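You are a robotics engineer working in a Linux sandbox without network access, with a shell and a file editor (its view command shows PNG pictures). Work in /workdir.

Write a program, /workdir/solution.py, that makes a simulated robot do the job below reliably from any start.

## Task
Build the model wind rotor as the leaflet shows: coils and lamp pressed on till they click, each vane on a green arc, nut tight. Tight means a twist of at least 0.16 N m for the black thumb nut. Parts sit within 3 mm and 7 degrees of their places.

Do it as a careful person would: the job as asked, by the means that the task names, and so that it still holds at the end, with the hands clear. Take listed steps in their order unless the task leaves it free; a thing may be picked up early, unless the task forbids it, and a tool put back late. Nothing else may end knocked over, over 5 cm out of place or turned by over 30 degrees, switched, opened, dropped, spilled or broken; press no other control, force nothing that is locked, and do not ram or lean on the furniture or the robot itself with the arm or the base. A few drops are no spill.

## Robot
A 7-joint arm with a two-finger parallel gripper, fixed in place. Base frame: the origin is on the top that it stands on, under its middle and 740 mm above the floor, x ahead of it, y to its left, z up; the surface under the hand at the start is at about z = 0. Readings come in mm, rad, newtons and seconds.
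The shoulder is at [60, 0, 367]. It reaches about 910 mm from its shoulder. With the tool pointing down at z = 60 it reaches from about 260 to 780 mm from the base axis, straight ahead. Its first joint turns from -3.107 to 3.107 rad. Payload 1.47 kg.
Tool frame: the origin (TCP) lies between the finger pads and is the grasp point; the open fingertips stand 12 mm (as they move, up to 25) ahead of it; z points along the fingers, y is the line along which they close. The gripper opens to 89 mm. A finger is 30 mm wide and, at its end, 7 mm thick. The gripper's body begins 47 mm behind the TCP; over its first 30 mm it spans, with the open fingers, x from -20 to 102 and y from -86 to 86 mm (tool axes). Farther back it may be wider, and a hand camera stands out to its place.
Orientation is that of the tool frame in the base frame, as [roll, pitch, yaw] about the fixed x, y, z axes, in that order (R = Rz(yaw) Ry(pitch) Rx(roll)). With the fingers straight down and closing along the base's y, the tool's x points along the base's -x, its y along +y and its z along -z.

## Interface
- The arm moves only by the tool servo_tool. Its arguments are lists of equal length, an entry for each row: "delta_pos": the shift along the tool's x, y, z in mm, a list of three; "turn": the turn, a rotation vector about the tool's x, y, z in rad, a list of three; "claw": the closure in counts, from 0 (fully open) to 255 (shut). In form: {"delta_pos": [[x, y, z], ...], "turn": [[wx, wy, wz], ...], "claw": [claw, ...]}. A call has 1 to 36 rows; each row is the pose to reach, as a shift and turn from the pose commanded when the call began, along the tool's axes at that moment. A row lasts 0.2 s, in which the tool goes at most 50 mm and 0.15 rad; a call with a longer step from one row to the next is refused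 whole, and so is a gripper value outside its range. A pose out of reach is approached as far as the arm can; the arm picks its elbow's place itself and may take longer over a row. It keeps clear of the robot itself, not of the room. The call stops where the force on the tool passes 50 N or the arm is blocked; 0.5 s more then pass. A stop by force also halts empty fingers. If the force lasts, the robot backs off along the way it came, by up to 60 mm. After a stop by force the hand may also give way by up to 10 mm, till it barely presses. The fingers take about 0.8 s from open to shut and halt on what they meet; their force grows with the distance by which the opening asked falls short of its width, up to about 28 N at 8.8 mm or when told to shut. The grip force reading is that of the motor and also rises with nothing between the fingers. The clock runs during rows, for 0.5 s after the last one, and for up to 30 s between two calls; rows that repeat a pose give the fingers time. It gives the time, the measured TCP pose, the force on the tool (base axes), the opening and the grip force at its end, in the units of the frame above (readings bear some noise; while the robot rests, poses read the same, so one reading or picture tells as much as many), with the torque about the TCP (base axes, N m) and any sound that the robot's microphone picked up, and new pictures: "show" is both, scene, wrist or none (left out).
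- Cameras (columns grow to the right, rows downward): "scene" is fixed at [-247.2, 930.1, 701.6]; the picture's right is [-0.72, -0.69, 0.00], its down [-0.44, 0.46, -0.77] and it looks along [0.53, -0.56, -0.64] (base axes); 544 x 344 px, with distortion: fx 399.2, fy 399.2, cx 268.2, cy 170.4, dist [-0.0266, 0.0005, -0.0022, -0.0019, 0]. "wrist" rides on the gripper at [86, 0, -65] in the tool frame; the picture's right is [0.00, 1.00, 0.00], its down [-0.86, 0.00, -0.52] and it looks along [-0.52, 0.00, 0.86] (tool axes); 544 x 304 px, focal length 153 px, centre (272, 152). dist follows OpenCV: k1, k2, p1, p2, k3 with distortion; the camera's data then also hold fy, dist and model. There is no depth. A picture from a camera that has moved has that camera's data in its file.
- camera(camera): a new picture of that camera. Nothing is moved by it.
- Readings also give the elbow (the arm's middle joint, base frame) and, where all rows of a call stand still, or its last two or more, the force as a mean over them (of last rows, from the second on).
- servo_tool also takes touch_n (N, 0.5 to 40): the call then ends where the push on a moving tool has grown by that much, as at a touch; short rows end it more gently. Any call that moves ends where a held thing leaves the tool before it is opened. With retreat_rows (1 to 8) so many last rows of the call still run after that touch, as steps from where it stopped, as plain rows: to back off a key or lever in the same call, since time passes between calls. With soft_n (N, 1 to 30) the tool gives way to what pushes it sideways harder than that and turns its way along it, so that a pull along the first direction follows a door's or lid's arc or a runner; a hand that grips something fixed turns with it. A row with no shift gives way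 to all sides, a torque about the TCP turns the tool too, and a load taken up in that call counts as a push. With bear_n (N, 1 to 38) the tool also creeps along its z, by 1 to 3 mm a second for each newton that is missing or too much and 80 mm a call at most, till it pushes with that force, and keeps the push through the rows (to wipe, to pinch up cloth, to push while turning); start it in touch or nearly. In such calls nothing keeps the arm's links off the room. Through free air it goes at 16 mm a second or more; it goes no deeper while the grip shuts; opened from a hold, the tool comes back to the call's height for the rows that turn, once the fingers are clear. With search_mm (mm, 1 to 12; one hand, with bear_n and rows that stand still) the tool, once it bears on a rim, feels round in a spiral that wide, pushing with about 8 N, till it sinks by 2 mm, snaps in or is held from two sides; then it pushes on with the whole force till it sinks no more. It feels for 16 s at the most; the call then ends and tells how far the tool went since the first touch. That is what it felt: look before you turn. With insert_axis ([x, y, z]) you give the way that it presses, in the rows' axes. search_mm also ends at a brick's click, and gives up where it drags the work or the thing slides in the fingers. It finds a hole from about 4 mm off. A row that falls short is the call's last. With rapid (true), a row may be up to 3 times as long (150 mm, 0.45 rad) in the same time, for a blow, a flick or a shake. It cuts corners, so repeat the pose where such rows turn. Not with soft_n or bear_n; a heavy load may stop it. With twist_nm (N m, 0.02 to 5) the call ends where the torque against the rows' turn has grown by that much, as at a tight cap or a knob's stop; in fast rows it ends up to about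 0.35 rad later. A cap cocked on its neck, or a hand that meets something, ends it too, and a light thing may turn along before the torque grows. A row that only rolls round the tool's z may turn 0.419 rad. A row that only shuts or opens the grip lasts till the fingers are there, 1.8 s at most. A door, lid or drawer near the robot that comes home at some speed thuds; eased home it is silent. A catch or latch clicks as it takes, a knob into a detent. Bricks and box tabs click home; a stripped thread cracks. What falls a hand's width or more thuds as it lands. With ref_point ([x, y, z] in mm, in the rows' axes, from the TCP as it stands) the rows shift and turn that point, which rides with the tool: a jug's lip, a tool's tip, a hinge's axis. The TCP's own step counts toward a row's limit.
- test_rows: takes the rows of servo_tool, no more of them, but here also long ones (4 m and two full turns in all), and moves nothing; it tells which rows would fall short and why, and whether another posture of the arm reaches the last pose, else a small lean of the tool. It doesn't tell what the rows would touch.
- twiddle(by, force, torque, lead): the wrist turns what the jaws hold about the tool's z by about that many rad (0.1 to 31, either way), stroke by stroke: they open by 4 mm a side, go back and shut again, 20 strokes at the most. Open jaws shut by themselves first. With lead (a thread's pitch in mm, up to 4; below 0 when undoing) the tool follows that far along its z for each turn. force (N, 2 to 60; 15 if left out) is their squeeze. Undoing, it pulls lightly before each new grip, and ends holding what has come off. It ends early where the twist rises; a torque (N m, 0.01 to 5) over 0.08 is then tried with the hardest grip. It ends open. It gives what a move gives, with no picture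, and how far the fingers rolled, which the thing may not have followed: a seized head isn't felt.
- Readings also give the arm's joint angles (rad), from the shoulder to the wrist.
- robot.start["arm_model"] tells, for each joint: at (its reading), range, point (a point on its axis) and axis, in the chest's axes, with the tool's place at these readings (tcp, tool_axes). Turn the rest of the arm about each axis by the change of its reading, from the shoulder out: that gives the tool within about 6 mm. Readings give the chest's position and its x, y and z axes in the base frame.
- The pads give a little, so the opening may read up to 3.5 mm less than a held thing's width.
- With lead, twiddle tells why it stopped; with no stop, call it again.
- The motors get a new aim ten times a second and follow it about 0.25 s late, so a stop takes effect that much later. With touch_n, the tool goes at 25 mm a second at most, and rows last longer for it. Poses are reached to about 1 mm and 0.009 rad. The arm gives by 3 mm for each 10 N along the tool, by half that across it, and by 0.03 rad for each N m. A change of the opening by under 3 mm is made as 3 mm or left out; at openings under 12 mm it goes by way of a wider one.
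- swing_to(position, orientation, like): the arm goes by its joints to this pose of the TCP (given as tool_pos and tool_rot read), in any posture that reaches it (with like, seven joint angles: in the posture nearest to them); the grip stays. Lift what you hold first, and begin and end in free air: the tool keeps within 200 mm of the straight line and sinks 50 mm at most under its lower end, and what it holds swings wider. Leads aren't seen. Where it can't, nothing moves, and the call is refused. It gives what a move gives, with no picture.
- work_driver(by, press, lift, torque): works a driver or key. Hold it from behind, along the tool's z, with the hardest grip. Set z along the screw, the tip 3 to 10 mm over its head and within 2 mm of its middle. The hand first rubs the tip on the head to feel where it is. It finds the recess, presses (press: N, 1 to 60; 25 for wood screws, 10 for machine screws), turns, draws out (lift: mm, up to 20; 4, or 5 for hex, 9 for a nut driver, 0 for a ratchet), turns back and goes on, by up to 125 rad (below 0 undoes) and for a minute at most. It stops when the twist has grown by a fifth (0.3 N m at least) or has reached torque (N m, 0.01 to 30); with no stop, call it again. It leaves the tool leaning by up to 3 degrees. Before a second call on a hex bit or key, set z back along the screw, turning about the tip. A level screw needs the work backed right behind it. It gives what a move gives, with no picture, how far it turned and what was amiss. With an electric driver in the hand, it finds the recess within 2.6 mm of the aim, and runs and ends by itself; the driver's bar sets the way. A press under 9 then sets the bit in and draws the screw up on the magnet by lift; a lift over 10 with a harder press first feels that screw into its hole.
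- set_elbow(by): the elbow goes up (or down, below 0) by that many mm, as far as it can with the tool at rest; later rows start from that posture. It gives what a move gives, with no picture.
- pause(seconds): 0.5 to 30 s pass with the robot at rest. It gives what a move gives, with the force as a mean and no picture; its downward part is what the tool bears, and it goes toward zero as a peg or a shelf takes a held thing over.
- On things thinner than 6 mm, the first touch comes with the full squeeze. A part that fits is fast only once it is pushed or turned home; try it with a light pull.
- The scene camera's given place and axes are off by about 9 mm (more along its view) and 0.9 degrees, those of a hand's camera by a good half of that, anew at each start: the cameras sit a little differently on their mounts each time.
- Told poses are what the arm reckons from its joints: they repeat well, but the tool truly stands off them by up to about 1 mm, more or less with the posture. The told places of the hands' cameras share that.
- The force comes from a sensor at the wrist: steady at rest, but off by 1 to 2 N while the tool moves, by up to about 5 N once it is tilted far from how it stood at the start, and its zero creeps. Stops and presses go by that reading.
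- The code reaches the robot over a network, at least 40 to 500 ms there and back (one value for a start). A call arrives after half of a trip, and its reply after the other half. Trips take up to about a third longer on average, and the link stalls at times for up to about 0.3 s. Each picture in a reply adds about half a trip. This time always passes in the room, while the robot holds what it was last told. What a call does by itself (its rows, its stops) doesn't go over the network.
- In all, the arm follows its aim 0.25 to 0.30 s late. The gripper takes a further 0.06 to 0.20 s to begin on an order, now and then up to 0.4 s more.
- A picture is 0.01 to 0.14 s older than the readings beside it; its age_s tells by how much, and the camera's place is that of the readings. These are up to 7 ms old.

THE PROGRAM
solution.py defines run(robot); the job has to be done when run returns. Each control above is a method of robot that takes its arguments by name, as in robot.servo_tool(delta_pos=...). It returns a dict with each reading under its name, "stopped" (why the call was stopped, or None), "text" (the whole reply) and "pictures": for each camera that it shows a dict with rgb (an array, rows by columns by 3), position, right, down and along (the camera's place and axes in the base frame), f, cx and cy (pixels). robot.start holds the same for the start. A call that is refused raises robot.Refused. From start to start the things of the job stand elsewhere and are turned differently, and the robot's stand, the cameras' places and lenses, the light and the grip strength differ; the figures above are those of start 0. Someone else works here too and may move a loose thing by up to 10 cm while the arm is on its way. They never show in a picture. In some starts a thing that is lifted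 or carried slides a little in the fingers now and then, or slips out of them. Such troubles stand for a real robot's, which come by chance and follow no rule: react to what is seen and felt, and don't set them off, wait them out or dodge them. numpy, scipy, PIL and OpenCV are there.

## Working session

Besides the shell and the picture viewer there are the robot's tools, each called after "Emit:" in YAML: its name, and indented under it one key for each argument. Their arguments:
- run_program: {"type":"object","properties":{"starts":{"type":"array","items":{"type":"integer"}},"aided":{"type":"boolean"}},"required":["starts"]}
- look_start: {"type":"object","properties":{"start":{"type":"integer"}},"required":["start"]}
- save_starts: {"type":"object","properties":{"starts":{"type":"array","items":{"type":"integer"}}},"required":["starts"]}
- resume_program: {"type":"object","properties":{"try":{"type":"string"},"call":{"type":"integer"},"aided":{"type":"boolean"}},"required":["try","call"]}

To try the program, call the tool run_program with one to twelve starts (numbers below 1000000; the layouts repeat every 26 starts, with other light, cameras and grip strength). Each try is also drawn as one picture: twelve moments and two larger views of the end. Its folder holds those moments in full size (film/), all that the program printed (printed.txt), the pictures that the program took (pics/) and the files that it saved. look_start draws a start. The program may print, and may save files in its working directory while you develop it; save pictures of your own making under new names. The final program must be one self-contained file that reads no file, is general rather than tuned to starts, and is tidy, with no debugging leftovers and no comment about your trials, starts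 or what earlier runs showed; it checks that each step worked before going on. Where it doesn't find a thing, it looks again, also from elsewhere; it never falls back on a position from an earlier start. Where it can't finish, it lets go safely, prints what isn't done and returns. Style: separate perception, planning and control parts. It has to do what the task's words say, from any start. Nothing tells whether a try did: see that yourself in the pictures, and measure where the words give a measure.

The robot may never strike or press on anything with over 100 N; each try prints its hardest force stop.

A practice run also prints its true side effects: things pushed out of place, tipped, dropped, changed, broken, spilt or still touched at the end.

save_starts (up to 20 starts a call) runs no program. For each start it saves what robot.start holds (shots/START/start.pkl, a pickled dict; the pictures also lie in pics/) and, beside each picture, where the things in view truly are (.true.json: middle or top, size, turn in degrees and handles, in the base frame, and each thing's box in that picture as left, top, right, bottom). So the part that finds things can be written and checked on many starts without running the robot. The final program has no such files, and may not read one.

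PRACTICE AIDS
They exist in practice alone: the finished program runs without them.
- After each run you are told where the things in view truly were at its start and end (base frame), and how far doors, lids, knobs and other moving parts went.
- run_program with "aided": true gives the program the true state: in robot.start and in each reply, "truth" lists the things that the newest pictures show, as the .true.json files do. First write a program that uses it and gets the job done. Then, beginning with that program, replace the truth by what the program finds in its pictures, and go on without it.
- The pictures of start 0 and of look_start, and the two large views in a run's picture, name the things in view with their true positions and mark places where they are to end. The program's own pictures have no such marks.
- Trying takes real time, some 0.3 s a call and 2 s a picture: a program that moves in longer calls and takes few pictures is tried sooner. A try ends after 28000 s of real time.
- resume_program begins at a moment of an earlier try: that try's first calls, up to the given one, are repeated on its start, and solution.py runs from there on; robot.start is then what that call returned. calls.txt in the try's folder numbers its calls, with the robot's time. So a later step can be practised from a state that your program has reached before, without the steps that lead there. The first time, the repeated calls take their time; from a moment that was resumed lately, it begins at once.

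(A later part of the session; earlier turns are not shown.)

```bash
cd /workdir && cat src/c_perception.py src/c_search.py
```

```text
# ======================================================================================
# Perception: pictures, and the fit of a model's edges to them
# ======================================================================================

# How far a pose may give, along and about the base's x, y and z.
FLAT = np.array([30, 30, 0.01, 1e-4, 1e-4, 0.5])
LEVEL = np.array([30, 30, 10, 1e-4, 1e-4, 0.5])
FREE = np.array([30, 30, 10, 0.5, 0.5, 0.5])


def sample(image, uv):
    flat = np.zeros((-(-uv.size // 2048) * 1024 + 1024, 2), np.float32)
    flat[:uv.size // 2] = uv.reshape(-1, 2)
    values = cv2.remap(image, flat.reshape(-1, 1024, 2), None, cv2.INTER_CUBIC, borderMode=cv2.BORDER_REPLICATE)
    return values.reshape(len(flat), -1)[:uv.size // 2].reshape(uv.shape[:-1] + image.shape[2:])


TONES = "green", "red", "yellow", "wood", "white", "slate", "dark", "spot", "ground"


def ramp(values, zero, one):
    return ((values - zero) / (one - zero)).clip(0, 1)


def tones_of(rgb, white):
    """For each pixel, how well it fits each of the TONES."""
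    logs = np.log((cv2.GaussianBlur(rgb, (0, 0), 0.6) + 4) / (white + 4)).astype(np.float32)
    light, red, blue = np.log(np.exp(logs).mean(-1)), logs[..., 0] - logs[..., 1], logs[..., 2] - logs[..., 1]
    purple, warm = red + blue, red - blue
    usual = cv2.medianBlur((200 + 60 * light).clip(0, 255).astype(np.uint8), 31)
    lighter = light - (usual.astype(np.float32) - 200) / 60
    grey = ramp(purple, -0.07, -0.01) * ramp(purple, 0.35, 0.2) * ramp(abs(warm), 0.4, 0.25)
    return np.dstack([ramp(red, -0.25, -0.45) * ramp(purple, -0.2, -0.35),
                      ramp(purple, 0.25, 0.5) * ramp(red, 0.3, 0.5),
                      ramp(blue, -0.33, -0.55) * ramp(purple, -0.17, -0.35),
                      ramp(warm, 0.1, 0.28) * ramp(warm, 0.8, 0.6) * ramp(abs(purple + 0.08), 0.25, 0.15) * ramp(light, -1.4, -1),
                      ramp(light, -0.6, -0.35) * ramp(abs(warm), 0.25, 0.12) * ramp(abs(purple), 0.14, 0.05),
                      grey * ramp(warm, -0.05, -0.13) * ramp(light, -1.5, -1.1) * ramp(light, -0.2, -0.45),
                      grey * ramp(light, -0.6, -0.95),
                      ramp(abs(lighter), 0.08, 0.3),
                      ramp(purple, 0.01, -0.04) * ramp(purple, -0.35, -0.2) * ramp(light, -1.7, -1.3)])


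def told_pose(picture):
    axes = np.column_stack([picture[key] for key in ("right", "down", "along")])
    return make_pose(picture["position"], Rotation.from_matrix(axes).as_matrix())


class Camera:
    """The hand camera: its told place on the tool, how it truly sits off that, and its white."""

    def __init__(self, picture, tool):
        self.mount, self.error = inverse(tool) @ told_pose(picture), np.zeros(6)
        self.white = np.full(3, 200.0)


class View:
    """One picture of the hand camera."""

    def __init__(self, camera, picture, opening):
        self.camera, self.hand, self.told = camera, hand_shape(round(opening), False), told_pose(picture)
        self.tool = self.told @ inverse(camera.mount)
        self.rgb, self.toned = picture["rgb"].astype(np.float32), None
        self.focal, self.centre = picture["f"], np.array([picture["cx"], picture["cy"]]) - 0.5

    @property
    def pose(self):
        return self.told @ make_pose(self.camera.error[:3], rotation(self.camera.error[3:]))

    @property
    def eye(self):
        return place_of(self.pose)

    def project(self, points):
        local = carry(inverse(self.pose), points)
        return local[..., :2] / local[..., 2:].clip(1e-3) * self.focal + self.centre

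    def shows(self, points, others=()):
        """Which points lie in the picture, hidden neither by the hand nor by the other things."""
        seen = np.all(np.abs(self.project(points) - self.centre) < self.centre - 3, 1)
        for thing, skin in [(Thing(self.hand, self.tool), -1.5)] + [(thing, -0.5) for thing in others]:
            into = inverse(thing.pose)
            if seen.any():
                seen[seen] = ~thing.shape.hides(carry(into, points[seen]), carry(into, self.eye), skin)
        return seen

    @property
    def tones(self):
        if self.toned is None or self.toned[0] is not self.camera.white:
            self.toned = self.camera.white, tones_of(self.rgb, self.camera.white)
        return self.toned[1]

    def slants(self):
        """For each pixel, the way across its edge with the angle doubled; short where there is no clear edge."""
        logs = np.log(cv2.GaussianBlur(self.rgb, (0, 0), 0.6) + 40)
        across = cv2.Sobel(logs, -1, 1, 0) + 1j * cv2.Sobel(logs, -1, 0, 1)
        doubled, energy = (ndimage.gaussian_filter(values.sum(-1), 0.6) for values in (across ** 2, abs(across) ** 2))
        return (np.dstack([doubled.real, doubled.imag]) / (energy[..., None] + 0.1)).astype(np.float32)

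    def match(self, thing, shifts, others=()):
        """For each shift of the thing, how well its outline runs along the picture's edges."""
        points, normals, _ = self.outline(thing, others)
        doubled = (normals @ [1, 1j]) ** 2
        found = sample(self.slants, self.project(points + shifts[:, None]))
        return (found[..., 0] @ doubled.real + found[..., 1] @ doubled.imag) / (len(points) + 15)

    def outline(self, thing, others=()):
        """The thing's edge points in sight: their places, their outward ways in the picture, their cues."""
        eye = carry(inverse(thing.pose), self.eye)
        pieces = [edge.seen_from(eye) for edge in thing.shape.edges]
        cues = np.repeat([edge.cue for edge in thing.shape.edges], [len(piece) for piece in pieces])
        local = np.concatenate(pieces)
        points, (tangents, outward) = carry(thing.pose, local[:, 0]), (local[:, 1:] @ thing.pose[:3, :3].T).swapaxes(0, 1)
        uv = self.project(points)
        normals = unit(self.project(points + 0.1 * tangents) - uv)[:, ::-1] * [1, -1]
        normals *= np.sign(((self.project(points + 0.1 * outward) - uv) * normals).sum(1))[:, None]
        seen = ~thing.shape.hides(local[:, 0], eye) & self.shows(points, others)
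        if GREEN in cues:
            rays = unit(local[:, 0] - eye)
            beside = unit(np.cross(rays, local[:, 1]))
            beside *= np.sign((beside * local[:, 2]).sum(1))[:, None]
            seen &= ~thing.shape.hides(eye + 3 * (local[:, 0] + 0.7 * beside - eye), eye, 0)
        return points[seen], normals[seen], cues[seen]

    def nearest_edges(self, points, normals, cues, reach):
        """For each point, how many pixels outward the best edge within reach lies, and its strength."""
        offsets = np.arange(-reach - 0.75, reach + 0.76, 0.25)
        uv = self.project(points)[:, None] + normals[:, None] * offsets[:, None]
        sideways = (normals[:, ::-1] * [0.6, -0.6])[:, None]
        profile = sum(sample(self.rgb, uv + k * sideways) for k in (-1, 0, 1)) / 3
        strength = edge_strength(profile[:, :-4], profile[:, 4:], cues[:, None])
        before, here, after = strength[:, :-2], strength[:, 1:-1], strength[:, 2:]
        offsets = offsets[3:-3] + 0.125 * (before - after) / np.minimum(before - 2 * here + after, -1e-6)
        peaks = here * ((here >= before) & (here >= after))
        best = np.arange(len(points)), (peaks / (1 + (offsets / reach) ** 2)).argmax(1)
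        return offsets[best].clip(-reach, reach), peaks[best].clip(0, 1)


def edge_strength(inner, outer, cues):
    """About 1 where the colours on the two sides make a clear edge of the cue's kind."""
    step = (outer - inner) / (6 + 0.06 * (outer + inner).mean(-1, keepdims=True))
    return np.choose(cues, [norm(step) / 1.7, step.mean(-1), -step.mean(-1), step @ [1.2, -0.9, 0]])


def fit(things, views, give, reaches=(3, 2, 1.5), others=(), calibrate=False, frame=np.eye(3)):
    """Moves the things, and if asked the camera's error, till the edges lie on those of the views."""
    camera = views[0].camera
    stiffness = 1 / np.concatenate([np.tile(give, len(things)), [6] * 3 + [0.012] * 3]) ** 2
    moved = np.concatenate([np.zeros(6 * len(things)), camera.error * calibrate])
    for reach in reaches:
        rows, misses, trust = [], [], []
        for (k, thing), view in itertools.product(enumerate(things), views):
            points, normals, cues = view.outline(thing, others)
            offsets, strength = view.nearest_edges(points, normals, cues, reach)
            axes, rays = view.pose[:3, :3], carry(inverse(view.pose), points)
            slope = np.column_stack([normals, -(normals * rays[:, :2]).sum(1) / rays[:, 2]]) * view.focal / rays[:, 2:]
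            row = np.zeros((len(points), len(moved)))
            pull = slope @ axes.T
            row[:, 6 * k:6 * k + 6] = np.hstack([pull @ frame, np.cross(points - thing.middle, pull) @ frame])
            row[:, -6:] = -np.hstack([slope, np.cross(rays, slope)]) * calibrate
            rows.append(row), misses.append(offsets), trust.append(strength ** 2)
        rows, misses, trust = map(np.concatenate, (rows, misses, trust))
        step = np.zeros(len(moved))
        for spread in reach * np.array([1, 0.5, 0.35, 0.3]):
            weighted = rows.T * trust / (1 + ((misses - rows @ step) / spread) ** 2) ** 2
            step = np.linalg.solve(weighted @ rows + np.diag(stiffness), weighted @ misses - stiffness * moved)
        moved += step
        camera.error += step[-6:]
        for thing, change in zip(things, step.reshape(-1, 6)):
            thing.pose = shifted(turned(thing.pose, frame @ change[3:], thing.middle), frame @ change[:3])


def agreement(thing, view, others=()):
    """The share of the thing's edges in sight that the picture bears out."""
    points, normals, cues = view.outline(thing, others)
    offsets, strength = view.nearest_edges(points, normals, cues, 1.5)
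    return (strength * np.exp(-(offsets / 0.8) ** 2)).sum() / (len(points) + 3)


# ======================================================================================
# Perception: finding things in a chart of the table
# ======================================================================================

def band(inner, outer, x0=0.0):
    return lambda x, y: (np.hypot(x - x0, y) >= inner) & (np.hypot(x - x0, y) < outer)


def patch(half_x, y0, y1):
    return lambda x, y: (abs(x) < half_x) & (y > y0) & (y < y1)


def border(half_x, half_y, inner, outer):
    return lambda x, y: abs(np.maximum(abs(x) - half_x, abs(y) - half_y) - (inner + outer) / 2) < (outer - inner) / 2


class Pattern:
    """How a thing looks from above at height z: regions that have a tone and regions that lack one."""

    def __init__(self, z, size, period, has, lacks):
        self.z, self.size, self.has, self.lacks = z, size, has, lacks
        self.cell = 2 if size < 35 else 4 if size < 100 else 8
        self.yaws = np.arange(0, period, min(0.4, 1.5 * self.cell / size)) if period else [0.0]

    def kernel(self, region, yaw):
        count = math.ceil(self.size / self.cell) * 2 + 1
        x, y = np.meshgrid(*[(shares(3 * count) - 0.5) * count * self.cell] * 2)
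        inside = region(x * math.cos(yaw) + y * math.sin(yaw), y * math.cos(yaw) - x * math.sin(yaw))
        return (inside.reshape(count, 3, count, 3).sum((1, 3)) / inside.sum()).astype(np.float32)


class Chart:
    """The tones of the table from above, merged from several views, in cells of 2 mm."""

    def __init__(self, views, low, high, screens=()):
        self.views, self.screens, self.layers = views, screens, {}
        self.low = np.array(low[:2], float)
        self.counts = np.ceil((np.array(high[:2]) - self.low) / 8).astype(int) * 4

    def grid(self, z, cell):
        x, y = (self.low[k] + (np.arange(self.counts[k] * 2 // cell) + 0.5) * cell for k in (0, 1))
        return np.stack(np.broadcast_arrays(x[None], y[:, None], z), -1)

    def layer(self, z):
        if z not in self.layers:
            coarse, fine = self.grid(z, 8), self.grid(z, 2)
            total, weights = np.zeros(fine.shape[:2] + (len(TONES),), np.float32), np.full(fine.shape[:2], 1e-9)
            for view in self.views:
                steep = unit(view.eye - coarse)[..., 2]
                seen = steep > 0.4
                seen[seen] = view.shows(coarse[seen], self.screens)
                weight = cv2.resize(ndimage.binary_erosion(seen, border_value=1) * steep ** (6 if z < 40 else 1), None, fx=4, fy=4)
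                used = weight > 0
                uv = view.project(fine[used])
                total[used] += np.hstack([sample(some, uv) for some in np.dsplit(view.tones, 3)]) * weight[used, None]
                weights += weight
            self.layers[z] = (total / weights[..., None]).clip(0, 1).astype(np.float32)
        return self.layers[z]

    def find(self, pattern, count, known=()):
        """The likeliest places of the pattern outside the known things, as (score, flat pose)."""
        grid, maps, found = self.grid(0, pattern.cell), {}, []
        free = np.ones(grid.shape[:2], np.uint8)
        for thing in known:
            corners = (thing.points[:, :2] - self.low) / pattern.cell
            cv2.fillConvexPoly(free, cv2.convexHull(corners.astype(np.int32)), 0)
        for tone, _ in pattern.has + pattern.lacks:
            layer = self.layer(pattern.z)[..., TONES.index(tone)]
            maps[tone] = cv2.resize(layer, free.shape[::-1], interpolation=cv2.INTER_AREA) * free
        kernels = [[(tone, pattern.kernel(region, yaw)) for tone, region in pattern.has + pattern.lacks]
                   for yaw in pattern.yaws]
        for turn in range(count):
            if turn == 0 or pattern.cell > 2:
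                means = np.array([[cv2.filter2D(maps[tone], -1, kernel, borderType=cv2.BORDER_CONSTANT)
                                   for tone, kernel in row] for row in kernels])
                scores = means[:, :len(pattern.has)].prod(1) * (1 - means[:, len(pattern.has):]).prod(1)
            scores *= free
            k, row, column = np.unravel_index(scores.argmax(), scores.shape)
            found.append((scores.max(), flat_pose(grid[row, column], pattern.yaws[k])))
            local = carry(inverse(found[-1][1]), grid)
            free[norm(local) < 18] = 0
            tone, region = pattern.has[0]
            maps[tone][ndimage.binary_dilation(region(local[..., 0], local[..., 1]), iterations=2)] *= 0.3
        return [(score, pose) for score, pose in found if score > 0.04]


def board_pattern(bare):
    return Pattern(12, 235, math.pi, [("wood", border(135, 155, -18, -2))] + [("wood", border(135, 155, -bare, -2))] * 2,
                   [("wood", border(135, 155, 2, 18))] * 2)


def round_pattern(z, inner, outer, *tones):
    around = band(outer + 3, outer * 1.2 + 7)
    return Pattern(z, outer * 1.2 + 7, 0, [(tone, band(inner, outer - 1)) for tone in tones] + [("ground", around)],
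                   [(tones[0], around)])


LYING_LAMP = Pattern(21, 26, 2 * math.pi, [("yellow", band(0, 8, 7)), ("white", band(0, 8, -9))],
                     [("yellow", band(20, 26)), ("white", band(20, 26))])
LYING_VANE = Pattern(21, 62, math.pi, [("green", patch(42, -19, 19))] * 2, [("green", border(43, 21, 4, 12))])
DARK_RING, YELLOW_RING = round_pattern(21, 0, 13.5, "dark", "spot"), round_pattern(21, 0, 11, "yellow")
PATTERNS = {GREEN_PLATE: round_pattern(12, 0, 72, "green"), WHITE_PLATE: round_pattern(12, 20, 72, "white"),
            DISC: Pattern(12, 70, 0, [("dark", band(0, 26)), ("dark", band(45, 52)), ("ground", band(55, 68))], [("ground", band(0, 50))]),
            BASE: Pattern(21, 150, math.pi, [("slate", border(100, 75, -30, -2)), ("ground", border(100, 75, 3, 18))], []),
            COLLAR: round_pattern(12, 4, 11, "red"),
            TUBE: Pattern(75, 18, 0, [("spot", band(0, 8)), ("ground", band(11, 17))], [("ground", band(0, 7)), ("spot", band(11, 17))]),
            COIL: DARK_RING, NUT: DARK_RING, BEARING: YELLOW_RING, LAMP: YELLOW_RING,
            VANE_BOARD: board_pattern(135), DISC_BOARD: board_pattern(18)}
LYING_PATTERNS = {VANE: LYING_VANE, LAMP: LYING_LAMP}

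# Turns about a shape's own axis that a pattern cannot tell apart.
QUARTER = np.arange(0, 90, 15) * DEG
LOOKALIKE_TURNS = {BASE: (0, math.pi), VANE_BOARD: (0, math.pi), VANE: np.arange(8) * math.pi / 4,
                   GREEN_PLATE: QUARTER, WHITE_PLATE: QUARTER, DISC: QUARTER}


def best_views(thing, views, screens, count=3):
    points = carry(thing.pose, thing.shape.points[::1 + len(thing.shape.points) // 30])
    points = points[points[:, 2] < points[:, 2].min() + 100]
    worth = [view.shows(points, screens).mean() ** 2 / norm(view.eye - points.mean(0)) ** 2 for view in views]
    return [views[k] for k in np.argsort(worth)[::-1][:count] if worth[k] >= 0.25 * max(worth)]


def credit(thing, views, others=()):
    """How well the views bear the thing out, from 0 to 1."""
    score = np.mean([agreement(thing, view, others) for view in views])
    if thing.shape is VANE and not thing.upright:
        points = carry(thing.pose, VANE.middle + (VANE.points[::5] - VANE.middle) * 0.85)
        green = [sample(view.tones[..., 0], view.project(points[view.shows(points, others)])) for view in views]
        score *= np.concatenate(green + [[0]]).clip(0, 1).mean() ** 2
    return score


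def settle(shape, poses, views, give, others=(), reach=4):
    """Fits the shape from each of the poses and their lookalikes, and returns the best (credit, thing)."""
    trials = [Thing(shape, turned(pose, pose[:3, 2] * turn, carry(pose, shape.middle)))
              for pose in poses for turn in LOOKALIKE_TURNS.get(shape, [0])]
    for thing in trials:
        fit([thing], views, give, np.geomspace(reach, 2, 4), others)
    best = max(trials, key=lambda thing: credit(thing, views, others))
    fit([best], views, give, (2, 1.5), others)
    return credit(best, views, others), best


def close_fit(shape, thing, views, others):
    """The (credit, thing) that close views show at a thing's place; one that stands is level unless they show otherwise."""
    score, seen = settle(shape, [thing.pose], views, FLAT if thing.upright else FREE, others, 8)
    if thing.upright or score < 0.5:
        poses = [seen.pose]
        if shape.radius < 16 and score < 0.5:
            foot = at_height(seen.middle, thing.points[:, 2].min())
            poses += [shifted(turn @ lying_poses(shape)[0], foot) for turn in turns(12)] + [make_pose(foot)]
        loose_score, loose = settle(shape, poses, views, FREE, others, 8)
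        if loose_score > score + 0.12:
            return loose_score, loose
    return score, seen


def held_pose(held, view, others, was_lying):
    """The pose of a held part, which may have slid downward and turned between the pads."""
    pose, big = held.pose, held.shape.size > 45
    frame = axes_from(pose[:3, 2], np.cross(view.tool[:3, 1], pose[:3, 2]) + 1e-3 * view.tool[:3, 0])
    firm = [0.2, 0.4, 0.3, 0.002, 0.005, 0.002]
    loose = [5 if was_lying or held.shape in SLABS else 0.4, 0.8, 10, 0.02 if big else 0.003, 0.1, 0.2 if big else 0.002]
    trials = []
    for give, reach in (firm, 1.5), (loose, 3), (loose, 6), (loose, 10):
        seen = Thing(held.shape, pose)
        fit([seen], [view], give, np.geomspace(reach, 1.5, round(reach)), others, frame=frame)
        trials.append((agreement(seen, view, others) + (0.15 if give is firm and not big else 0) - 0.003 * reach, seen))
    seen = max(trials, key=lambda trial: trial[0])[1]
    DBG.note(load=inverse(view.tool) @ seen.pose, shape=held.shape.name)  #DBG
    off = inverse(pose) @ seen.pose; DBG.say('load', [int(100 * t[0]) for t in trials], carry(off, held.shape.middle) - held.shape.middle, rotvec(off) / DEG, DBG.error(seen))  #DBG
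    return seen.pose if agreement(seen, view, others) > 0.3 else pose


def search(chart, scene, shapes, lying=False):
    """Finds things of these shapes, which share a pattern, as far as they are there."""
    pattern = (LYING_PATTERNS if lying else PATTERNS)[shapes[0]]
    boards = scene.all(VANE_BOARD, DISC_BOARD)
    known = [thing for thing in scene.things if thing.shape not in (TABLE, BACKDROP) and thing not in boards]
    spare = 0 if pattern is LYING_VANE else {2: 7, 4: 2, 8: 1}[pattern.cell]
    table = []
    for likeness, spot in chart.find(pattern, len(shapes) + spare, boards if shapes[0] in (VANE_BOARD, DISC_BOARD) else known):
        if pattern.cell < 8:
            spot = shifted(spot, EZ * scene.floor(place_of(spot)))
            likeness /= 1 + (min([apart(board.middle, place_of(spot)) for board in boards] or [0]) / 380) ** 6
        row = {}
        for shape in set(shapes):
            pose = spot @ lying_poses(shape)[0] if lying else spot
            views = best_views(Thing(shape, pose), chart.views, chart.screens)
            score, thing = settle(shape, [pose], views, FREE if lying else FLAT, chart.screens)
            row[shape] = score * likeness ** 0.5, thing
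        table.append([row[shape] for shape in shapes])
    scores = np.array([[score for score, _ in row] for row in table]).reshape(-1, len(shapes))
    chosen = [table[i][j] for i, j in zip(*linear_sum_assignment(scores, maximize=True))]
    DBG.found = sorted(scores.max(1), reverse=True)  #DBG
    return [thing for score, thing in chosen if score > 0.1]


def scan(views, scene, shape, goal):
    """The likeliest poses of a part by its outline alone: on its way into the goal, or at rest anywhere in sight."""
    def best(pose, shifts):
        thing = Thing(shape, pose)
        near = sorted(views, key=lambda view: norm(view.project(thing.middle) - view.centre * [1, 0.7]))[:2]
        scores = np.mean([view.match(thing, shifts, [scene.stand]) for view in near], 0)
        return scores.max(), Thing(shape, shifted(pose, shifts[scores.argmax()]))

    rests = [] if shape is VANE else [np.eye(4)]
    if shape.radius < 16:
        count = 48 if shape is TUBE else 16
        rests += [turn @ lying_poses(shape)[0] for turn in turns(count)[:count if shape is LAMP else count // 2]]
    hits = [best(goal.anchor.pose @ seat, np.outer(np.arange(0, goal.rise + 2, 2), EZ)) for seat in goal.seats[:8]]
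    cells = np.array([(x, y, 0) for x in range(-24, 25, 2) for y in range(-24, 25, 2)])
    for x, y in itertools.product(*(range(low, high, 50) for low, high in zip(*WORKSPACE))):
        if any(apart(view.eye, (x, y)) < 0.9 * view.eye[2] for view in views):
            shifts = cells + np.outer(scene.floor(cells + (x, y, 0)), EZ)
            hits += [best(shifted(rest, (x, y, 0)), shifts) for rest in rests]
    hits = (thing for _, thing in sorted(hits, key=lambda hit: -hit[0]) if not scene.is_taken(thing))
    return [settle(shape, [thing.pose], best_views(thing, views, [scene.stand]), FLAT, scene.screens(thing), 3)[1]
            for thing in itertools.islice(hits, 12)]


def candidates(views, scene, shape, goal):
    """Where a part that is missing may be, the likeliest first."""
    chart, found = Chart(views, *WORKSPACE, scene.all(STAND, LEAFLET)), scan(views, scene, shape, goal)
    for lying, patterns in enumerate((PATTERNS, LYING_PATTERNS)):
        found += search(chart, scene, [shape], lying) if shape in patterns else []
    found.sort(key=lambda thing: -credit(thing, best_views(thing, views, chart.screens), scene.screens(thing)))
    DBG.say('candidates', [(np.round(t.middle), t.upright, round(credit(t, best_views(t, views, chart.screens), scene.screens(t)), 2)) for t in found[:5]])  #DBG
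    return [thing for k, thing in enumerate(found) if all(norm(thing.middle - other.middle) > 12 for other in found[:k])]


def find_leaflet(views, scene):
    """Finds the leaflet, which stands behind the gap between the boards and parallel to them."""
    boards = scene.all(VANE_BOARD, DISC_BOARD)
    gap = np.mean([place_of(board.pose) for board in boards], 0)
    bench = flat_pose(gap, yaw_of(boards[0].pose) + math.pi * ((gap - SHOULDER) @ boards[0].pose[:3, 1] < 0))
    poses = [bench @ make_pose((x, y, 0)) for x in range(-100, 101, 20) for y in range(150, 231, 10)]
    views = best_views(Thing(LEAFLET, poses[len(poses) // 2]), views, [scene.stand])
    return settle(LEAFLET, poses, views, FLAT * [1, 1, 1, 1, 1, 0.02], [scene.stand])[1]


def take_white(views, screens):
    """Sets the camera's white by the white plate, which is the brightest big disc on a darker ground."""
    grid = Chart(views, *WORKSPACE).grid(12, 8)
    colours = np.zeros(grid.shape)
    nearest = np.full(grid.shape[:2], math.inf)
    for view in views:
        closer = (apart(grid, view.eye) < nearest) & view.shows(grid.reshape(-1, 3), screens).reshape(nearest.shape)
        colours[closer], nearest[closer] = sample(view.rgb, view.project(grid[closer])), apart(grid[closer], view.eye)
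    pattern, light = Pattern(12, 100, 0, [], []), colours.min(-1)
    inside, around = (pattern.kernel(region, 0) > 0 for region in (band(24, 66), band(78, 94)))
    score = ndimage.percentile_filter(light, 25, footprint=inside) - ndimage.percentile_filter(light, 75, footprint=around)
    plate = apart(grid, grid[np.unravel_index(score.argmax(), score.shape)]) < 62
    views[0].camera.white = np.median(colours[plate], 0)


def take_stock(views, scene, wanted):
    """Adds to the scene what it lacks of the wanted shapes, as far as the views show it."""
    chart = None
    for shapes, lying in SEARCH_ORDER:
        lacking = [shape for shape in shapes for _ in range(wanted.count(shape) - len(scene.all(shape)))]
        if lacking:
            if chart is None or chart.screens != scene.all(STAND, LEAFLET):
                chart = Chart(views, *WORKSPACE, scene.all(STAND, LEAFLET))
            scene.things += search(chart, scene, lacking, lying)
            DBG.stock.append((shapes[0].name[:3], [int(100 * x) for x in DBG.found]))  #DBG


WORKSPACE = (-400, -850), (950, 850)
SEARCH_ORDER = [((VANE_BOARD,), False), ((DISC_BOARD,), False), ((BASE,), False),
                ((GREEN_PLATE,), False), ((WHITE_PLATE,), False), ((DISC,), False),
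                ((VANE,), True), ((LAMP,), True), ((LAMP, BEARING), False), ((COIL, NUT), False),
                ((COLLAR,), False), ((TUBE,), False)]
```

```bash
cd /workdir && cat src/d_planning.py src/d_qgrips.py
```

```text
# ======================================================================================
# Planning: the arm's postures, free room and routes
# ======================================================================================

SHOULDER = np.array([60.0, 0.0, 367.0])
UPPER_ARM, FOREARM, WRIST = np.array([[52.5, 0, 293], [-77.5, 0, 342.5], [-76, 0, 247]])
LOWEST_JOINTS = np.array([-2.9, -1.5, -1, 0.62, -1.5, -1.55, -2.97])
HIGHEST_JOINTS = np.array([2.9, 1.9, 1, 3.155, 1.5, 2.95, 2.97])
ARM_RADIUS, CEILING, ROUTE_MARGIN = 50.0, 310.0, 20.0
SLABS = {VANE_BOARD: BOARD_TOP, DISC_BOARD: BOARD_TOP, BASE: BASE_TOP, DISC: 8.6, WHITE_PLATE: PLATE, GREEN_PLATE: PLATE}
SIDESTEPS = [np.zeros(3)] + [heading(k * math.pi / 4) * length for length in (35, 70) for k in range(8)]


def arm_chain(joints):
    """The elbow, the wrist and the tool's pose at these joint angles."""
    turns = [rotation(axis * angle) for axis, angle in zip((EZ, EY, EZ, EY, EZ, EY, EZ), joints)]
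    upper = turns[0] @ turns[1] @ turns[2]
    fore = upper @ turns[3]
    last = fore @ turns[4] @ turns[5]
    elbow = SHOULDER + upper @ UPPER_ARM
    wrist = elbow + fore @ FOREARM
    return elbow, wrist, make_pose(wrist + last @ WRIST, last @ turns[6] * [-1, -1, 1])


def posture(pose):
    """The joint angles, elbow up and wrist unflipped, that give the tool this pose; else None."""
    x, y, z, tcp = pose[:3].T
    roll = np.linspace(-math.pi, math.pi, 121)
    offset = np.outer(np.cos(roll), x) - np.outer(np.sin(roll), y)
    wrist = tcp - WRIST[2] * z + WRIST[0] * offset - SHOULDER
    upper, fore, span = norm(UPPER_ARM), norm(FOREARM), norm(wrist)
    swing, slope = np.arctan2(wrist[:, 1], wrist[:, 0]), np.arccos(wrist[:, 2] / span)
    at_shoulder = np.arccos(((upper ** 2 + span ** 2 - fore ** 2) / (2 * upper * span)).clip(-1, 1))
    at_wrist = np.arccos(((fore ** 2 + span ** 2 - upper ** 2) / (2 * fore * span)).clip(-1, 1))
    lift = slope - at_shoulder - math.atan2(UPPER_ARM[0], UPPER_ARM[2])
    pitch = slope + at_wrist - math.atan2(FOREARM[0], FOREARM[2])
    along = heading(swing) * np.sin(pitch)[:, None] + np.outer(np.cos(pitch), EZ)
    side, hinge = heading(swing + math.pi / 2), np.cross(offset, z)
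    twist = np.arctan2((hinge * np.cross(along, side)).sum(1), (hinge * side).sum(1))
    bend = np.arctan2((offset * along).sum(1), along @ z)
    joints = np.column_stack([swing, lift, 0 * roll, pitch - lift, twist, bend, roll])
    misfit = (along * hinge).sum(1)
    roots = np.flatnonzero(misfit[:-1] * misfit[1:] <= 0)
    if not len(roots):
        return None
    k = roots[np.abs(twist[roots]).argmin()]
    found = joints[k] + (joints[k + 1] - joints[k]) * misfit[k] / (misfit[k] - misfit[k + 1] + 1e-15)
    return found if np.all((found > LOWEST_JOINTS) & (found < HIGHEST_JOINTS)) and norm(wrist[k, :2]) > 110 else None


def tool_down(position, side, lean=0.0):
    """The tool pointing down with its camera toward the heading side, and leaning that way."""
    return flat_pose(position, side) @ spin(EY * lean) @ spin(EX * math.pi)


def high_posture(joints, radius):
    """A posture with the tool high up and pointing down, and the first and the last joint as in these."""
    raised = posture(tool_down(at_height(SHOULDER + EX * radius, CEILING), 0))
    return np.concatenate([joints[:1], raised[1:6], joints[6:]])


def strain(joints):
    """How awkward a posture is: 0 at ease, about 1 near a limit."""
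    return (joints[4] / 1.3) ** 4 + (joints[6] / 2.9) ** 8 + max(0, 1.1 - joints[3]) + max(0, joints[3] - 2.95) * 4 + max(0, 0.35 - abs(joints[5])) * 3


class Scene:
    """What is known to stand on the table, and the tool's poses at which something went wrong."""

    def __init__(self):
        self.table, self.stand = Thing(TABLE, np.eye(4)), Thing(STAND, np.eye(4))
        self.things, self.mishaps = [self.table, self.stand], []

    def all(self, *shapes):
        return [thing for thing in self.things if thing.shape in shapes]

    def loose(self, *shapes):
        return [thing for thing in self.all(*shapes) if not thing.carrier]

    def built(self, *shapes):
        return [thing for thing in self.all(*shapes) if thing.carrier]

    def screens(self, thing):
        """The things that may hide this one."""
        return [other for other in self.things if other is not thing and other.shape not in (TABLE, BACKDROP, VANE_BOARD, DISC_BOARD)
                and apart(other.middle, thing.middle) < other.shape.size + thing.shape.size + 80]

    def shift(self, thing, motion):
        """Moves a thing and all that is built on it."""
        thing.pose = motion @ thing.pose
        for rider in self.things:
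            if rider.carrier is thing:
                self.shift(rider, motion)

    def floor(self, points):
        """The height of the topmost flat face under each point."""
        heights = np.zeros(np.shape(points)[:-1])
        for slab in self.all(*SLABS):
            inside = slab.shape.solids[0].distance(carry(inverse(slab.pose), points) * [1, 1, 0] + EZ) < 0
            heights = np.maximum(heights, inside * (slab.pose[2, 3] + SLABS[slab.shape]))
        return heights

    def is_taken(self, thing):
        """Whether a known part fills the place where this one is thought to be."""
        return any(thing.gap(other, 1) < -3 for other in self.screens(thing) if other.shape is not BASE)

    def rest(self, thing):
        """Raises a thing that was seen to reach into what it lies on."""
        if not thing.upright:
            depth = -min(thing.gap(floor, 0.1) for floor in self.all(TABLE, VANE_BOARD, DISC_BOARD))
            thing.pose = shifted(thing.pose, EZ * depth)

    def covers(self, thing):
        """Whether another loose thing lies on this one."""
        lifted = [Thing(thing.shape, shifted(thing.pose, EZ * height)) for height in (6, 12, 18)]
        return any(other.middle[2] > thing.middle[2] and min(body.gap(other, 1) for body in lifted) < -0.8
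                   for other in self.screens(thing) if not other.upright)

    def room(self, body, limit, ignore=()):
        for thing in self.things:
            if limit > 0 and thing not in ignore:
                limit = body.gap(thing, limit)
        return limit

    def clearance(self, pose, opening, load=None, limit=30.0, ignore=()):
        """The free room round the hand, the arm and a load, which is a thing posed in the tool's frame."""
        joints = posture(pose)
        if joints is None:
            return -math.inf
        limit = self.room(Thing(hand_shape(round(opening)), pose), limit, ignore)
        if load:
            limit = self.room(Thing(load.shape, pose @ load.pose), limit, ignore)
        elbow, wrist, _ = arm_chain(joints)
        bones = np.concatenate([np.linspace(elbow, wrist, 8), np.linspace(wrist, carry(pose, -WRIST[2] * EZ), 3)])
        tall = [thing for thing in self.things if thing.shape.height > 100]
        return min([limit] + [t.shape.distance(carry(inverse(t.pose), bones), 90) - ARM_RADIUS for t in tall])

    def is_free(self, poses, opening, load, margin, ignore=()):
        return all(self.clearance(pose, opening, load, margin, ignore) >= margin for pose in poses)

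    def exits(self, pose, opening, load=None):
        """Ways into free room as (corner, end): straight up or, failing that, first aside."""
        margin = np.clip(self.clearance(pose, opening, load) - 1, 0.1, 5)
        for aside in SIDESTEPS:
            ends = [shifted(pose, aside)]
            if not self.is_free(steps(pose, ends[0], 18, 1), opening, load, margin):
                continue
            while ends[-1][2, 3] < CEILING - 5:
                above = shifted(ends[-1], EZ * min(45, CEILING - ends[-1][2, 3]))
                if not self.is_free(steps(ends[-1], above, 23, 1), opening, load, margin):
                    break
                ends.append(above)
            found = [(ends[0], end) for end in ends if self.is_free([end], opening, load, ROUTE_MARGIN)]
            if found:
                return found
        return []

    def route(self, start, goal, opening, load=None):
        """The lowest free way as (way out, legs by the joints, way in), or None."""
        def leg(first, last):
            joints = np.linspace(first, last, 2 + int(norm((last - first) * [1.5, 1.5, 1, 1, 1, 1, 0.6]) / 0.11))
            return [arm_chain(angles)[2] for angles in joints[1:]]

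        pairs = sorted(itertools.product(self.exits(start, opening, load), self.exits(goal, opening, load)),
                       key=lambda pair: sum(end[2, 3] ** 2 for _, end in pair))
        for stops, radius in [((), 0)] + list(itertools.product(([0.5], [0, 1]), (380, 300, 460))):
            for way_out, way_in in pairs:
                first, last = posture(way_out[1]), posture(way_in[1])
                postures = [first] + [high_posture(first + (last - first) * share, radius) for share in stops] + [last]
                legs = [leg(*ends) for ends in zip(postures, postures[1:])]
                legs[-1][-1] = way_in[1]
                if self.is_free(sum(legs, []), opening, load, ROUTE_MARGIN):
                    return way_out, legs, way_in
        return None

    def is_open(self, pose, opening, load=None):
        """Whether a way leads from the pose to high above the table."""
        return self.route(pose, arm_chain(high_posture(posture(pose), 300))[2], opening, load) is not None


# ======================================================================================
# Planning: grips, places and viewpoints
# ======================================================================================

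PLAY = 10  # how much wider than a part the fingers open


class Grip:
    """The tool's pose in an upright part's frame, given by how far out and up a corner of the fingertips lies."""

    def __init__(self, width, lean, out, up, corner=15, side=0, cost=0.0, roll=0, aside=0):
        axes = tool_down((0, 0, 0), side * DEG, lean * DEG)
        self.pose = shifted(axes, heading(side * DEG) * out + EY * aside + EZ * up - carry(axes, (corner, 0, finger_tip(width))))
        self.pose, self.width, self.cost = self.pose @ spin(EZ * roll * DEG), width, cost


class Grasp:
    """A way to take a thing: a grip, from which the tool may be skewed as far as the shutting fingers put right."""

    def __init__(self, thing, grip, pose, skew):
        self.thing, self.grip, self.cost = thing, grip, grip.cost + 4 * abs(skew) + abs((pose @ grip.pose)[2, 1])
        self.opening = grip.width / math.cos(skew) + 30 * abs(math.tan(skew)) + PLAY
        self.hold = inverse(thing.pose) @ turned(pose @ grip.pose, EZ * skew, carry(pose @ grip.pose, EZ * 20))

    @property
    def pose(self):
        return self.thing.pose @ self.hold

    def above(self, distance):
        """The pose from which the open fingers come down on both sides of the thing."""
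        return shifted(self.pose, unit(EZ - self.pose[:3, 1] * self.pose[2, 1]) * distance)


def chord_grips(leans, ups):
    """Grips on a vane's two posts, also with the pads turned about its length."""
    return [Grip(2 * (POST * math.cos(turn * DEG) + POST_RADIUS), lean, -depth - POST * abs(math.sin(turn * DEG)), up, -15, side + turn,
                 abs(lean - leans[0][0]) / 40 + 1.5 / depth + abs(up - ups[0]) / 60 + (turn / 20) ** 2, roll)
            for lean, roll in leans for depth in (8, 3, 1.3) for up in ups for side in (90, -90) for turn in (0, 12, -12, 25, -25)]


CHORD_GRIPS = chord_grips([(45, 0), (32, 0), (56, 0), (54, 180)], (22, 33, 10))
TOP_GRIPS = [Grip(20, lean, -9 * math.tan(lean * DEG), VANE_END - 18, 0, side, abs(abs(lean) - 12) / 60,
                  aside=(VANE_APEX - POST_RADIUS) / 2) for lean in (12, -12, 0, 20, -20) for side in (0, 180)]
GRIPS = {LAMP: [Grip(21, 0, 15, 4), Grip(21, 18, 15, 1, cost=0.1)]
         + [Grip(21, lean, out + less, -3, cost=abs(lean - 35) / 60 + less / 6 + 0.2, roll=roll)
            for lean, out, roll in ((35, 16, 0), (45, 13, 0), (55, 9, 0), (54, 9, 180)) for less in (0, 2, 4)],
         COIL: [Grip(26, 20, 12, 2), Grip(26, 33, 14, 2, cost=0.2)],
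         BEARING: [Grip(22, 33, 14, 5)], DISC: [Grip(22, 33, 15, 10.5)], WHITE_PLATE: [Grip(32, 33, 15, 7.5)],
         TUBE: [Grip(18, 33, 16, 40), Grip(18, 45, 14, 40, cost=0.4)], VANE: TOP_GRIPS,
         GREEN_PLATE: [Grip(28, 0, 15, 8), Grip(28, 10, 15, 7.5, cost=0.3)],
         COLLAR: [Grip(22, 0, 15, 2), Grip(22, 10, 13, 1.5, cost=0.3)], NUT: [Grip(30, 0, 15, 3)]}
PRESSING = [Grip(0, 0, 15, 0), Grip(0, 20, 0, 0, cost=0.2), Grip(0, 33, 0, 0, cost=0.5)]
LEANS = list(itertools.product((0, 20, 35, 50), (0, 180)))


@functools.lru_cache(maxsize=None)
def standing_grips(shape):
    """Grips with which a part can be stood on a free place, however it stands or lies now."""
    if shape is VANE:
        return CHORD_GRIPS
    usual = GRIPS[shape][0]
    up = carry(usual.pose, (15, 0, finger_tip(usual.width)))[2]
    grips = [Grip(usual.width, lean, min(15, 0.5 * (shape.height - up) / math.tan(lean * DEG + 0.01)), up, cost=lean / 60, roll=roll)
             for lean, roll in LEANS]
    for lean, roll in itertools.product((35, 45, 55), (0, 180)) if shape.radius < 16 else ():
        out = 30 * math.cos(lean * DEG) + 1.5 - shape.radius
        up = min(8, shape.height / 2 - 1) - out * math.tan(lean * DEG)
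        grips.append(Grip(usual.width, lean, out, up, cost=1 + abs(lean - 45) / 40, roll=roll))
    return grips


@functools.lru_cache(maxsize=None)
def laying_grips(shape):
    """Grips with which a part that lies can be laid on a free place."""
    if shape is VANE:
        return CHORD_GRIPS + chord_grips([(90, 0), (90, 180), (72, 0), (72, 180), (40, 180)], (15, 40, 60))
    across = [Grip(GRIPS[shape][0].width, 90 - lean, -depth, shape.height / 2 + up - lean / 5, -15, 0, lean / 60 + 2 / depth, roll)
              for lean, roll in LEANS for depth in (shape.radius - 2.5, 3) for up in (15, 6)]
    lengthwise = [Grip(shape.height, 90, -depth, shape.height / 2, 0, 0, 0.3 + abs(aside) / 20 + 0.5 / depth, roll, aside)
                  for roll in (90, -90) for aside in (0, 6, -6, 10, -10) for depth in (shape.radius - 3, 0.5)]
    return across + lengthwise


def alike(thing):
    """The poses at which a thing looks and fits as it does at its own."""
    if thing.shape is VANE:
        return [thing.pose, thing.pose @ spin(EY * math.pi)]
    if thing.shape in (DISC, WHITE_PLATE):
        return [thing.pose @ turn for turn in turns(4)]
    poses = [thing.pose]
    if thing.shape not in (LAMP, GREEN_PLATE):
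        poses.append(thing.pose @ make_pose(EZ * thing.shape.height, rotation(EX * math.pi)))
    if thing.upright:
        return [pose @ turn for pose in poses for turn in turns(24) if pose[2, 2] > 0]
    return [make_pose(place_of(pose), axes_from(pose[:3, 2], EZ)) @ spin(EZ * roll * DEG)
            for pose in poses for roll in (0, 14, -14, 28, -28)]


def effort(scene, poses, opening, ignore=()):
    """How tight and awkward these poses are for the hand and the arm; infinite where they won't do."""
    total = 0.0
    for pose in poses:
        room = scene.clearance(pose, opening, None, 20, ignore)
        if room < 0.3:
            return math.inf
        total += 3 / (room + 1) - 3 / 21 + strain(posture(pose))
    return total / len(poses) + sum(max(np.divide(difference(poses[0], mishap), (170, 0.45))) < 1 for mishap in scene.mishaps)


def best_first(options, effort_of):
    """Yields the items of (cost, item) pairs by cost plus effort, and works an effort out only when it matters."""
    heap = sorted((cost, k, False, item) for k, (cost, item) in enumerate(options))
    while heap and heap[0][0] < math.inf:
        cost, k, whole, item = heapq.heappop(heap)
        if whole:
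            yield item
        else:
            heapq.heappush(heap, (cost + effort_of(item), k, True, item))


class Goal:
    """Seats on an anchor, how high above them a part first meets a pin or a hole, and how high it is let go."""

    def __init__(self, anchor, seats, rise, drop=0.0):
        self.anchor, self.seats, self.rise, self.drop = anchor, seats, rise, drop

    def seat_of(self, thing):
        """The pose of the seat on which the thing has come down, if any."""
        for pose in (self.anchor.pose @ seat for seat in self.seats):
            off = thing.middle - carry(pose, thing.shape.middle)
            if thing.upright and norm(off[:2]) < 3.5 and -6 < off[2] < 3 + self.drop / 3:
                return pose
        return None

    def ranked(self, scene, load, opening):
        """Yields (effort, seat) for the seats that the load can be brought to, the best first."""
        def total(k):
            efforts[k] = effort(scene, column(ends[k], heights), opening)
            return efforts[k]

        heights, efforts = np.linspace(self.drop, self.rise + 10, 3 + int(self.rise / 30)), {}
        ends = [self.anchor.pose @ seat @ inverse(load.pose) for seat in self.seats]
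        postures = [posture(shifted(end, EZ * self.drop)) for end in ends]
        for k in best_first([(strain(joints), k) for k, joints in enumerate(postures) if joints is not None], total):
            if scene.is_open(shifted(ends[k], EZ * heights[-1]), opening, load):
                yield efforts[k], self.seats[k]


def all_grasps(thing, grips, most_skew):
    return [Grasp(thing, grip, pose, skew * DEG) for pose in alike(thing) for grip in grips
            if (pose @ grip.pose)[2, 2] < -0.3 for skew in ([0] if thing.upright else range(-most_skew, most_skew + 1, 13))]


def taking_effort(scene, grasp):
    taking = effort(scene, [grasp.above(distance) for distance in (0.7, 8, 25, 50)], grasp.opening, [grasp.thing])
    shuts = taking < math.inf and scene.is_free([grasp.above(0.7)], grasp.grip.width, None, 0.3, [grasp.thing])
    return taking if shuts else math.inf


def grasps(scene, things, grips, goal, most_skew):
    """Yields the grasps with which one of the things can be brought to the goal, the best first."""
    @functools.lru_cache(maxsize=None)
    def placing(grip):
        load = Thing(things[0].shape, inverse(grip.pose))
        return next(goal.ranked(scene, load, grip.width + PLAY), [math.inf])[0]

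    def total(grasp):
        taking = taking_effort(scene, grasp)
        return taking + placing(grasp.grip) if taking < math.inf else taking

    options = [(grasp.cost, grasp) for thing in things if not scene.covers(thing) for grasp in all_grasps(thing, grips, most_skew)]
    return (grasp for grasp in itertools.islice(best_first(options, total), 30) if scene.is_open(grasp.above(45), grasp.opening))


def stopover(scene, shape, anchor, seats, grips, rise, drop):
    """A goal made of those seats that are free and from which one of the grips takes the part again."""
    def serves(thing):
        return (scene.room(thing, 5, scene.all(TABLE, VANE_BOARD, DISC_BOARD)) >= 5
                and any(taking_effort(scene, grasp) < 2.5 for grasp in all_grasps(thing, grips, 0)))

    return Goal(anchor, [seat for seat in seats if serves(Thing(shape, anchor.pose @ seat))], rise, drop)


def free_spots(scene, near):
    """The three handiest flat places with room round them, among the things on the table."""
    grid = np.array([(x, y, 0.0) for x, y in itertools.product(*(range(low, high, 15) for low, high in zip(*WORKSPACE)))])
    known = Delaunay(np.concatenate([thing.points[:, :2] for thing in scene.all(STAND, VANE_BOARD, DISC_BOARD)]))
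    grid = grid[known.find_simplex(grid[:, :2]) >= 0]
    grid[:, 2] = scene.floor(grid)
    bother = apart(grid, near) / 400 + ((apart(grid, SHOULDER) - 430) / 120) ** 2 + 100 * (grid[:, 2] > BOARD_TOP + 1)
    for thing in scene.things[1:]:
        is_board = thing.shape in (VANE_BOARD, DISC_BOARD)
        room = np.min([solid.distance(carry(inverse(thing.pose), grid)) for solid in thing.shape.solids[is_board:]], 0)
        bother += (min(130, 45 + thing.top[2] * (not is_board)) / room.clip(1)) ** 4
    spots = []
    for _ in range(3):
        spots.append(make_pose(grid[bother.argmin()]))
        bother[apart(grid, place_of(spots[-1])) < 60] = math.inf
    return spots


def detours(scene, things):
    """Yields (things, grips, goal, most skew) for bringing one of the things to where it stands, or lies, better."""
    shape, spots = things[0].shape, free_spots(scene, things[0].middle)
    if shape is VANE:
        holders = [make_pose(holder + EZ * VANE_END) @ turn for holder in HOLDERS for turn in turns(2)]
        stand = stopover(scene, shape, scene.all(VANE_BOARD)[0], holders, TOP_GRIPS, VANE_TIP - VANE_END, 0)
    else:
        stand = stopover(scene, shape, scene.table, [spot @ turn for spot in spots for turn in turns(12)], GRIPS[shape], 9, 9)
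    yield things, standing_grips(shape), stand, 13
    lying = [thing for thing in things if not thing.upright]
    if lying:
        seats = [spot @ turn @ pose for spot in spots for turn in turns(8) for pose in lying_poses(shape)]
        handy = sorted(standing_grips(shape), key=lambda grip: grip.cost)[:20]
        yield lying, laying_grips(shape), stopover(scene, shape, scene.table, seats, handy, 6, 6), 26


def viewpoints(point, height, offset, joints):
    """Yields tool poses that high above the point and that far beside it, the handiest first."""
    def bother(pose):
        angles = posture(pose)
        return math.inf if angles is None else strain(angles) + 0.3 * abs(angles[6] - joints[6])

    outward, options = azimuth(point - SHOULDER), []
    for side, lean in itertools.product(outward + np.arange(-150, 151, 30) * DEG, np.array([0, 15, 30, 45, -20, -35]) * DEG):
        pose = tool_down(point + EZ * height - heading(side) * offset, side)
        options.append((3 * abs(lean), turned(pose, heading(outward - math.pi / 2) * lean, point)))
    return best_first(options, bother)
```

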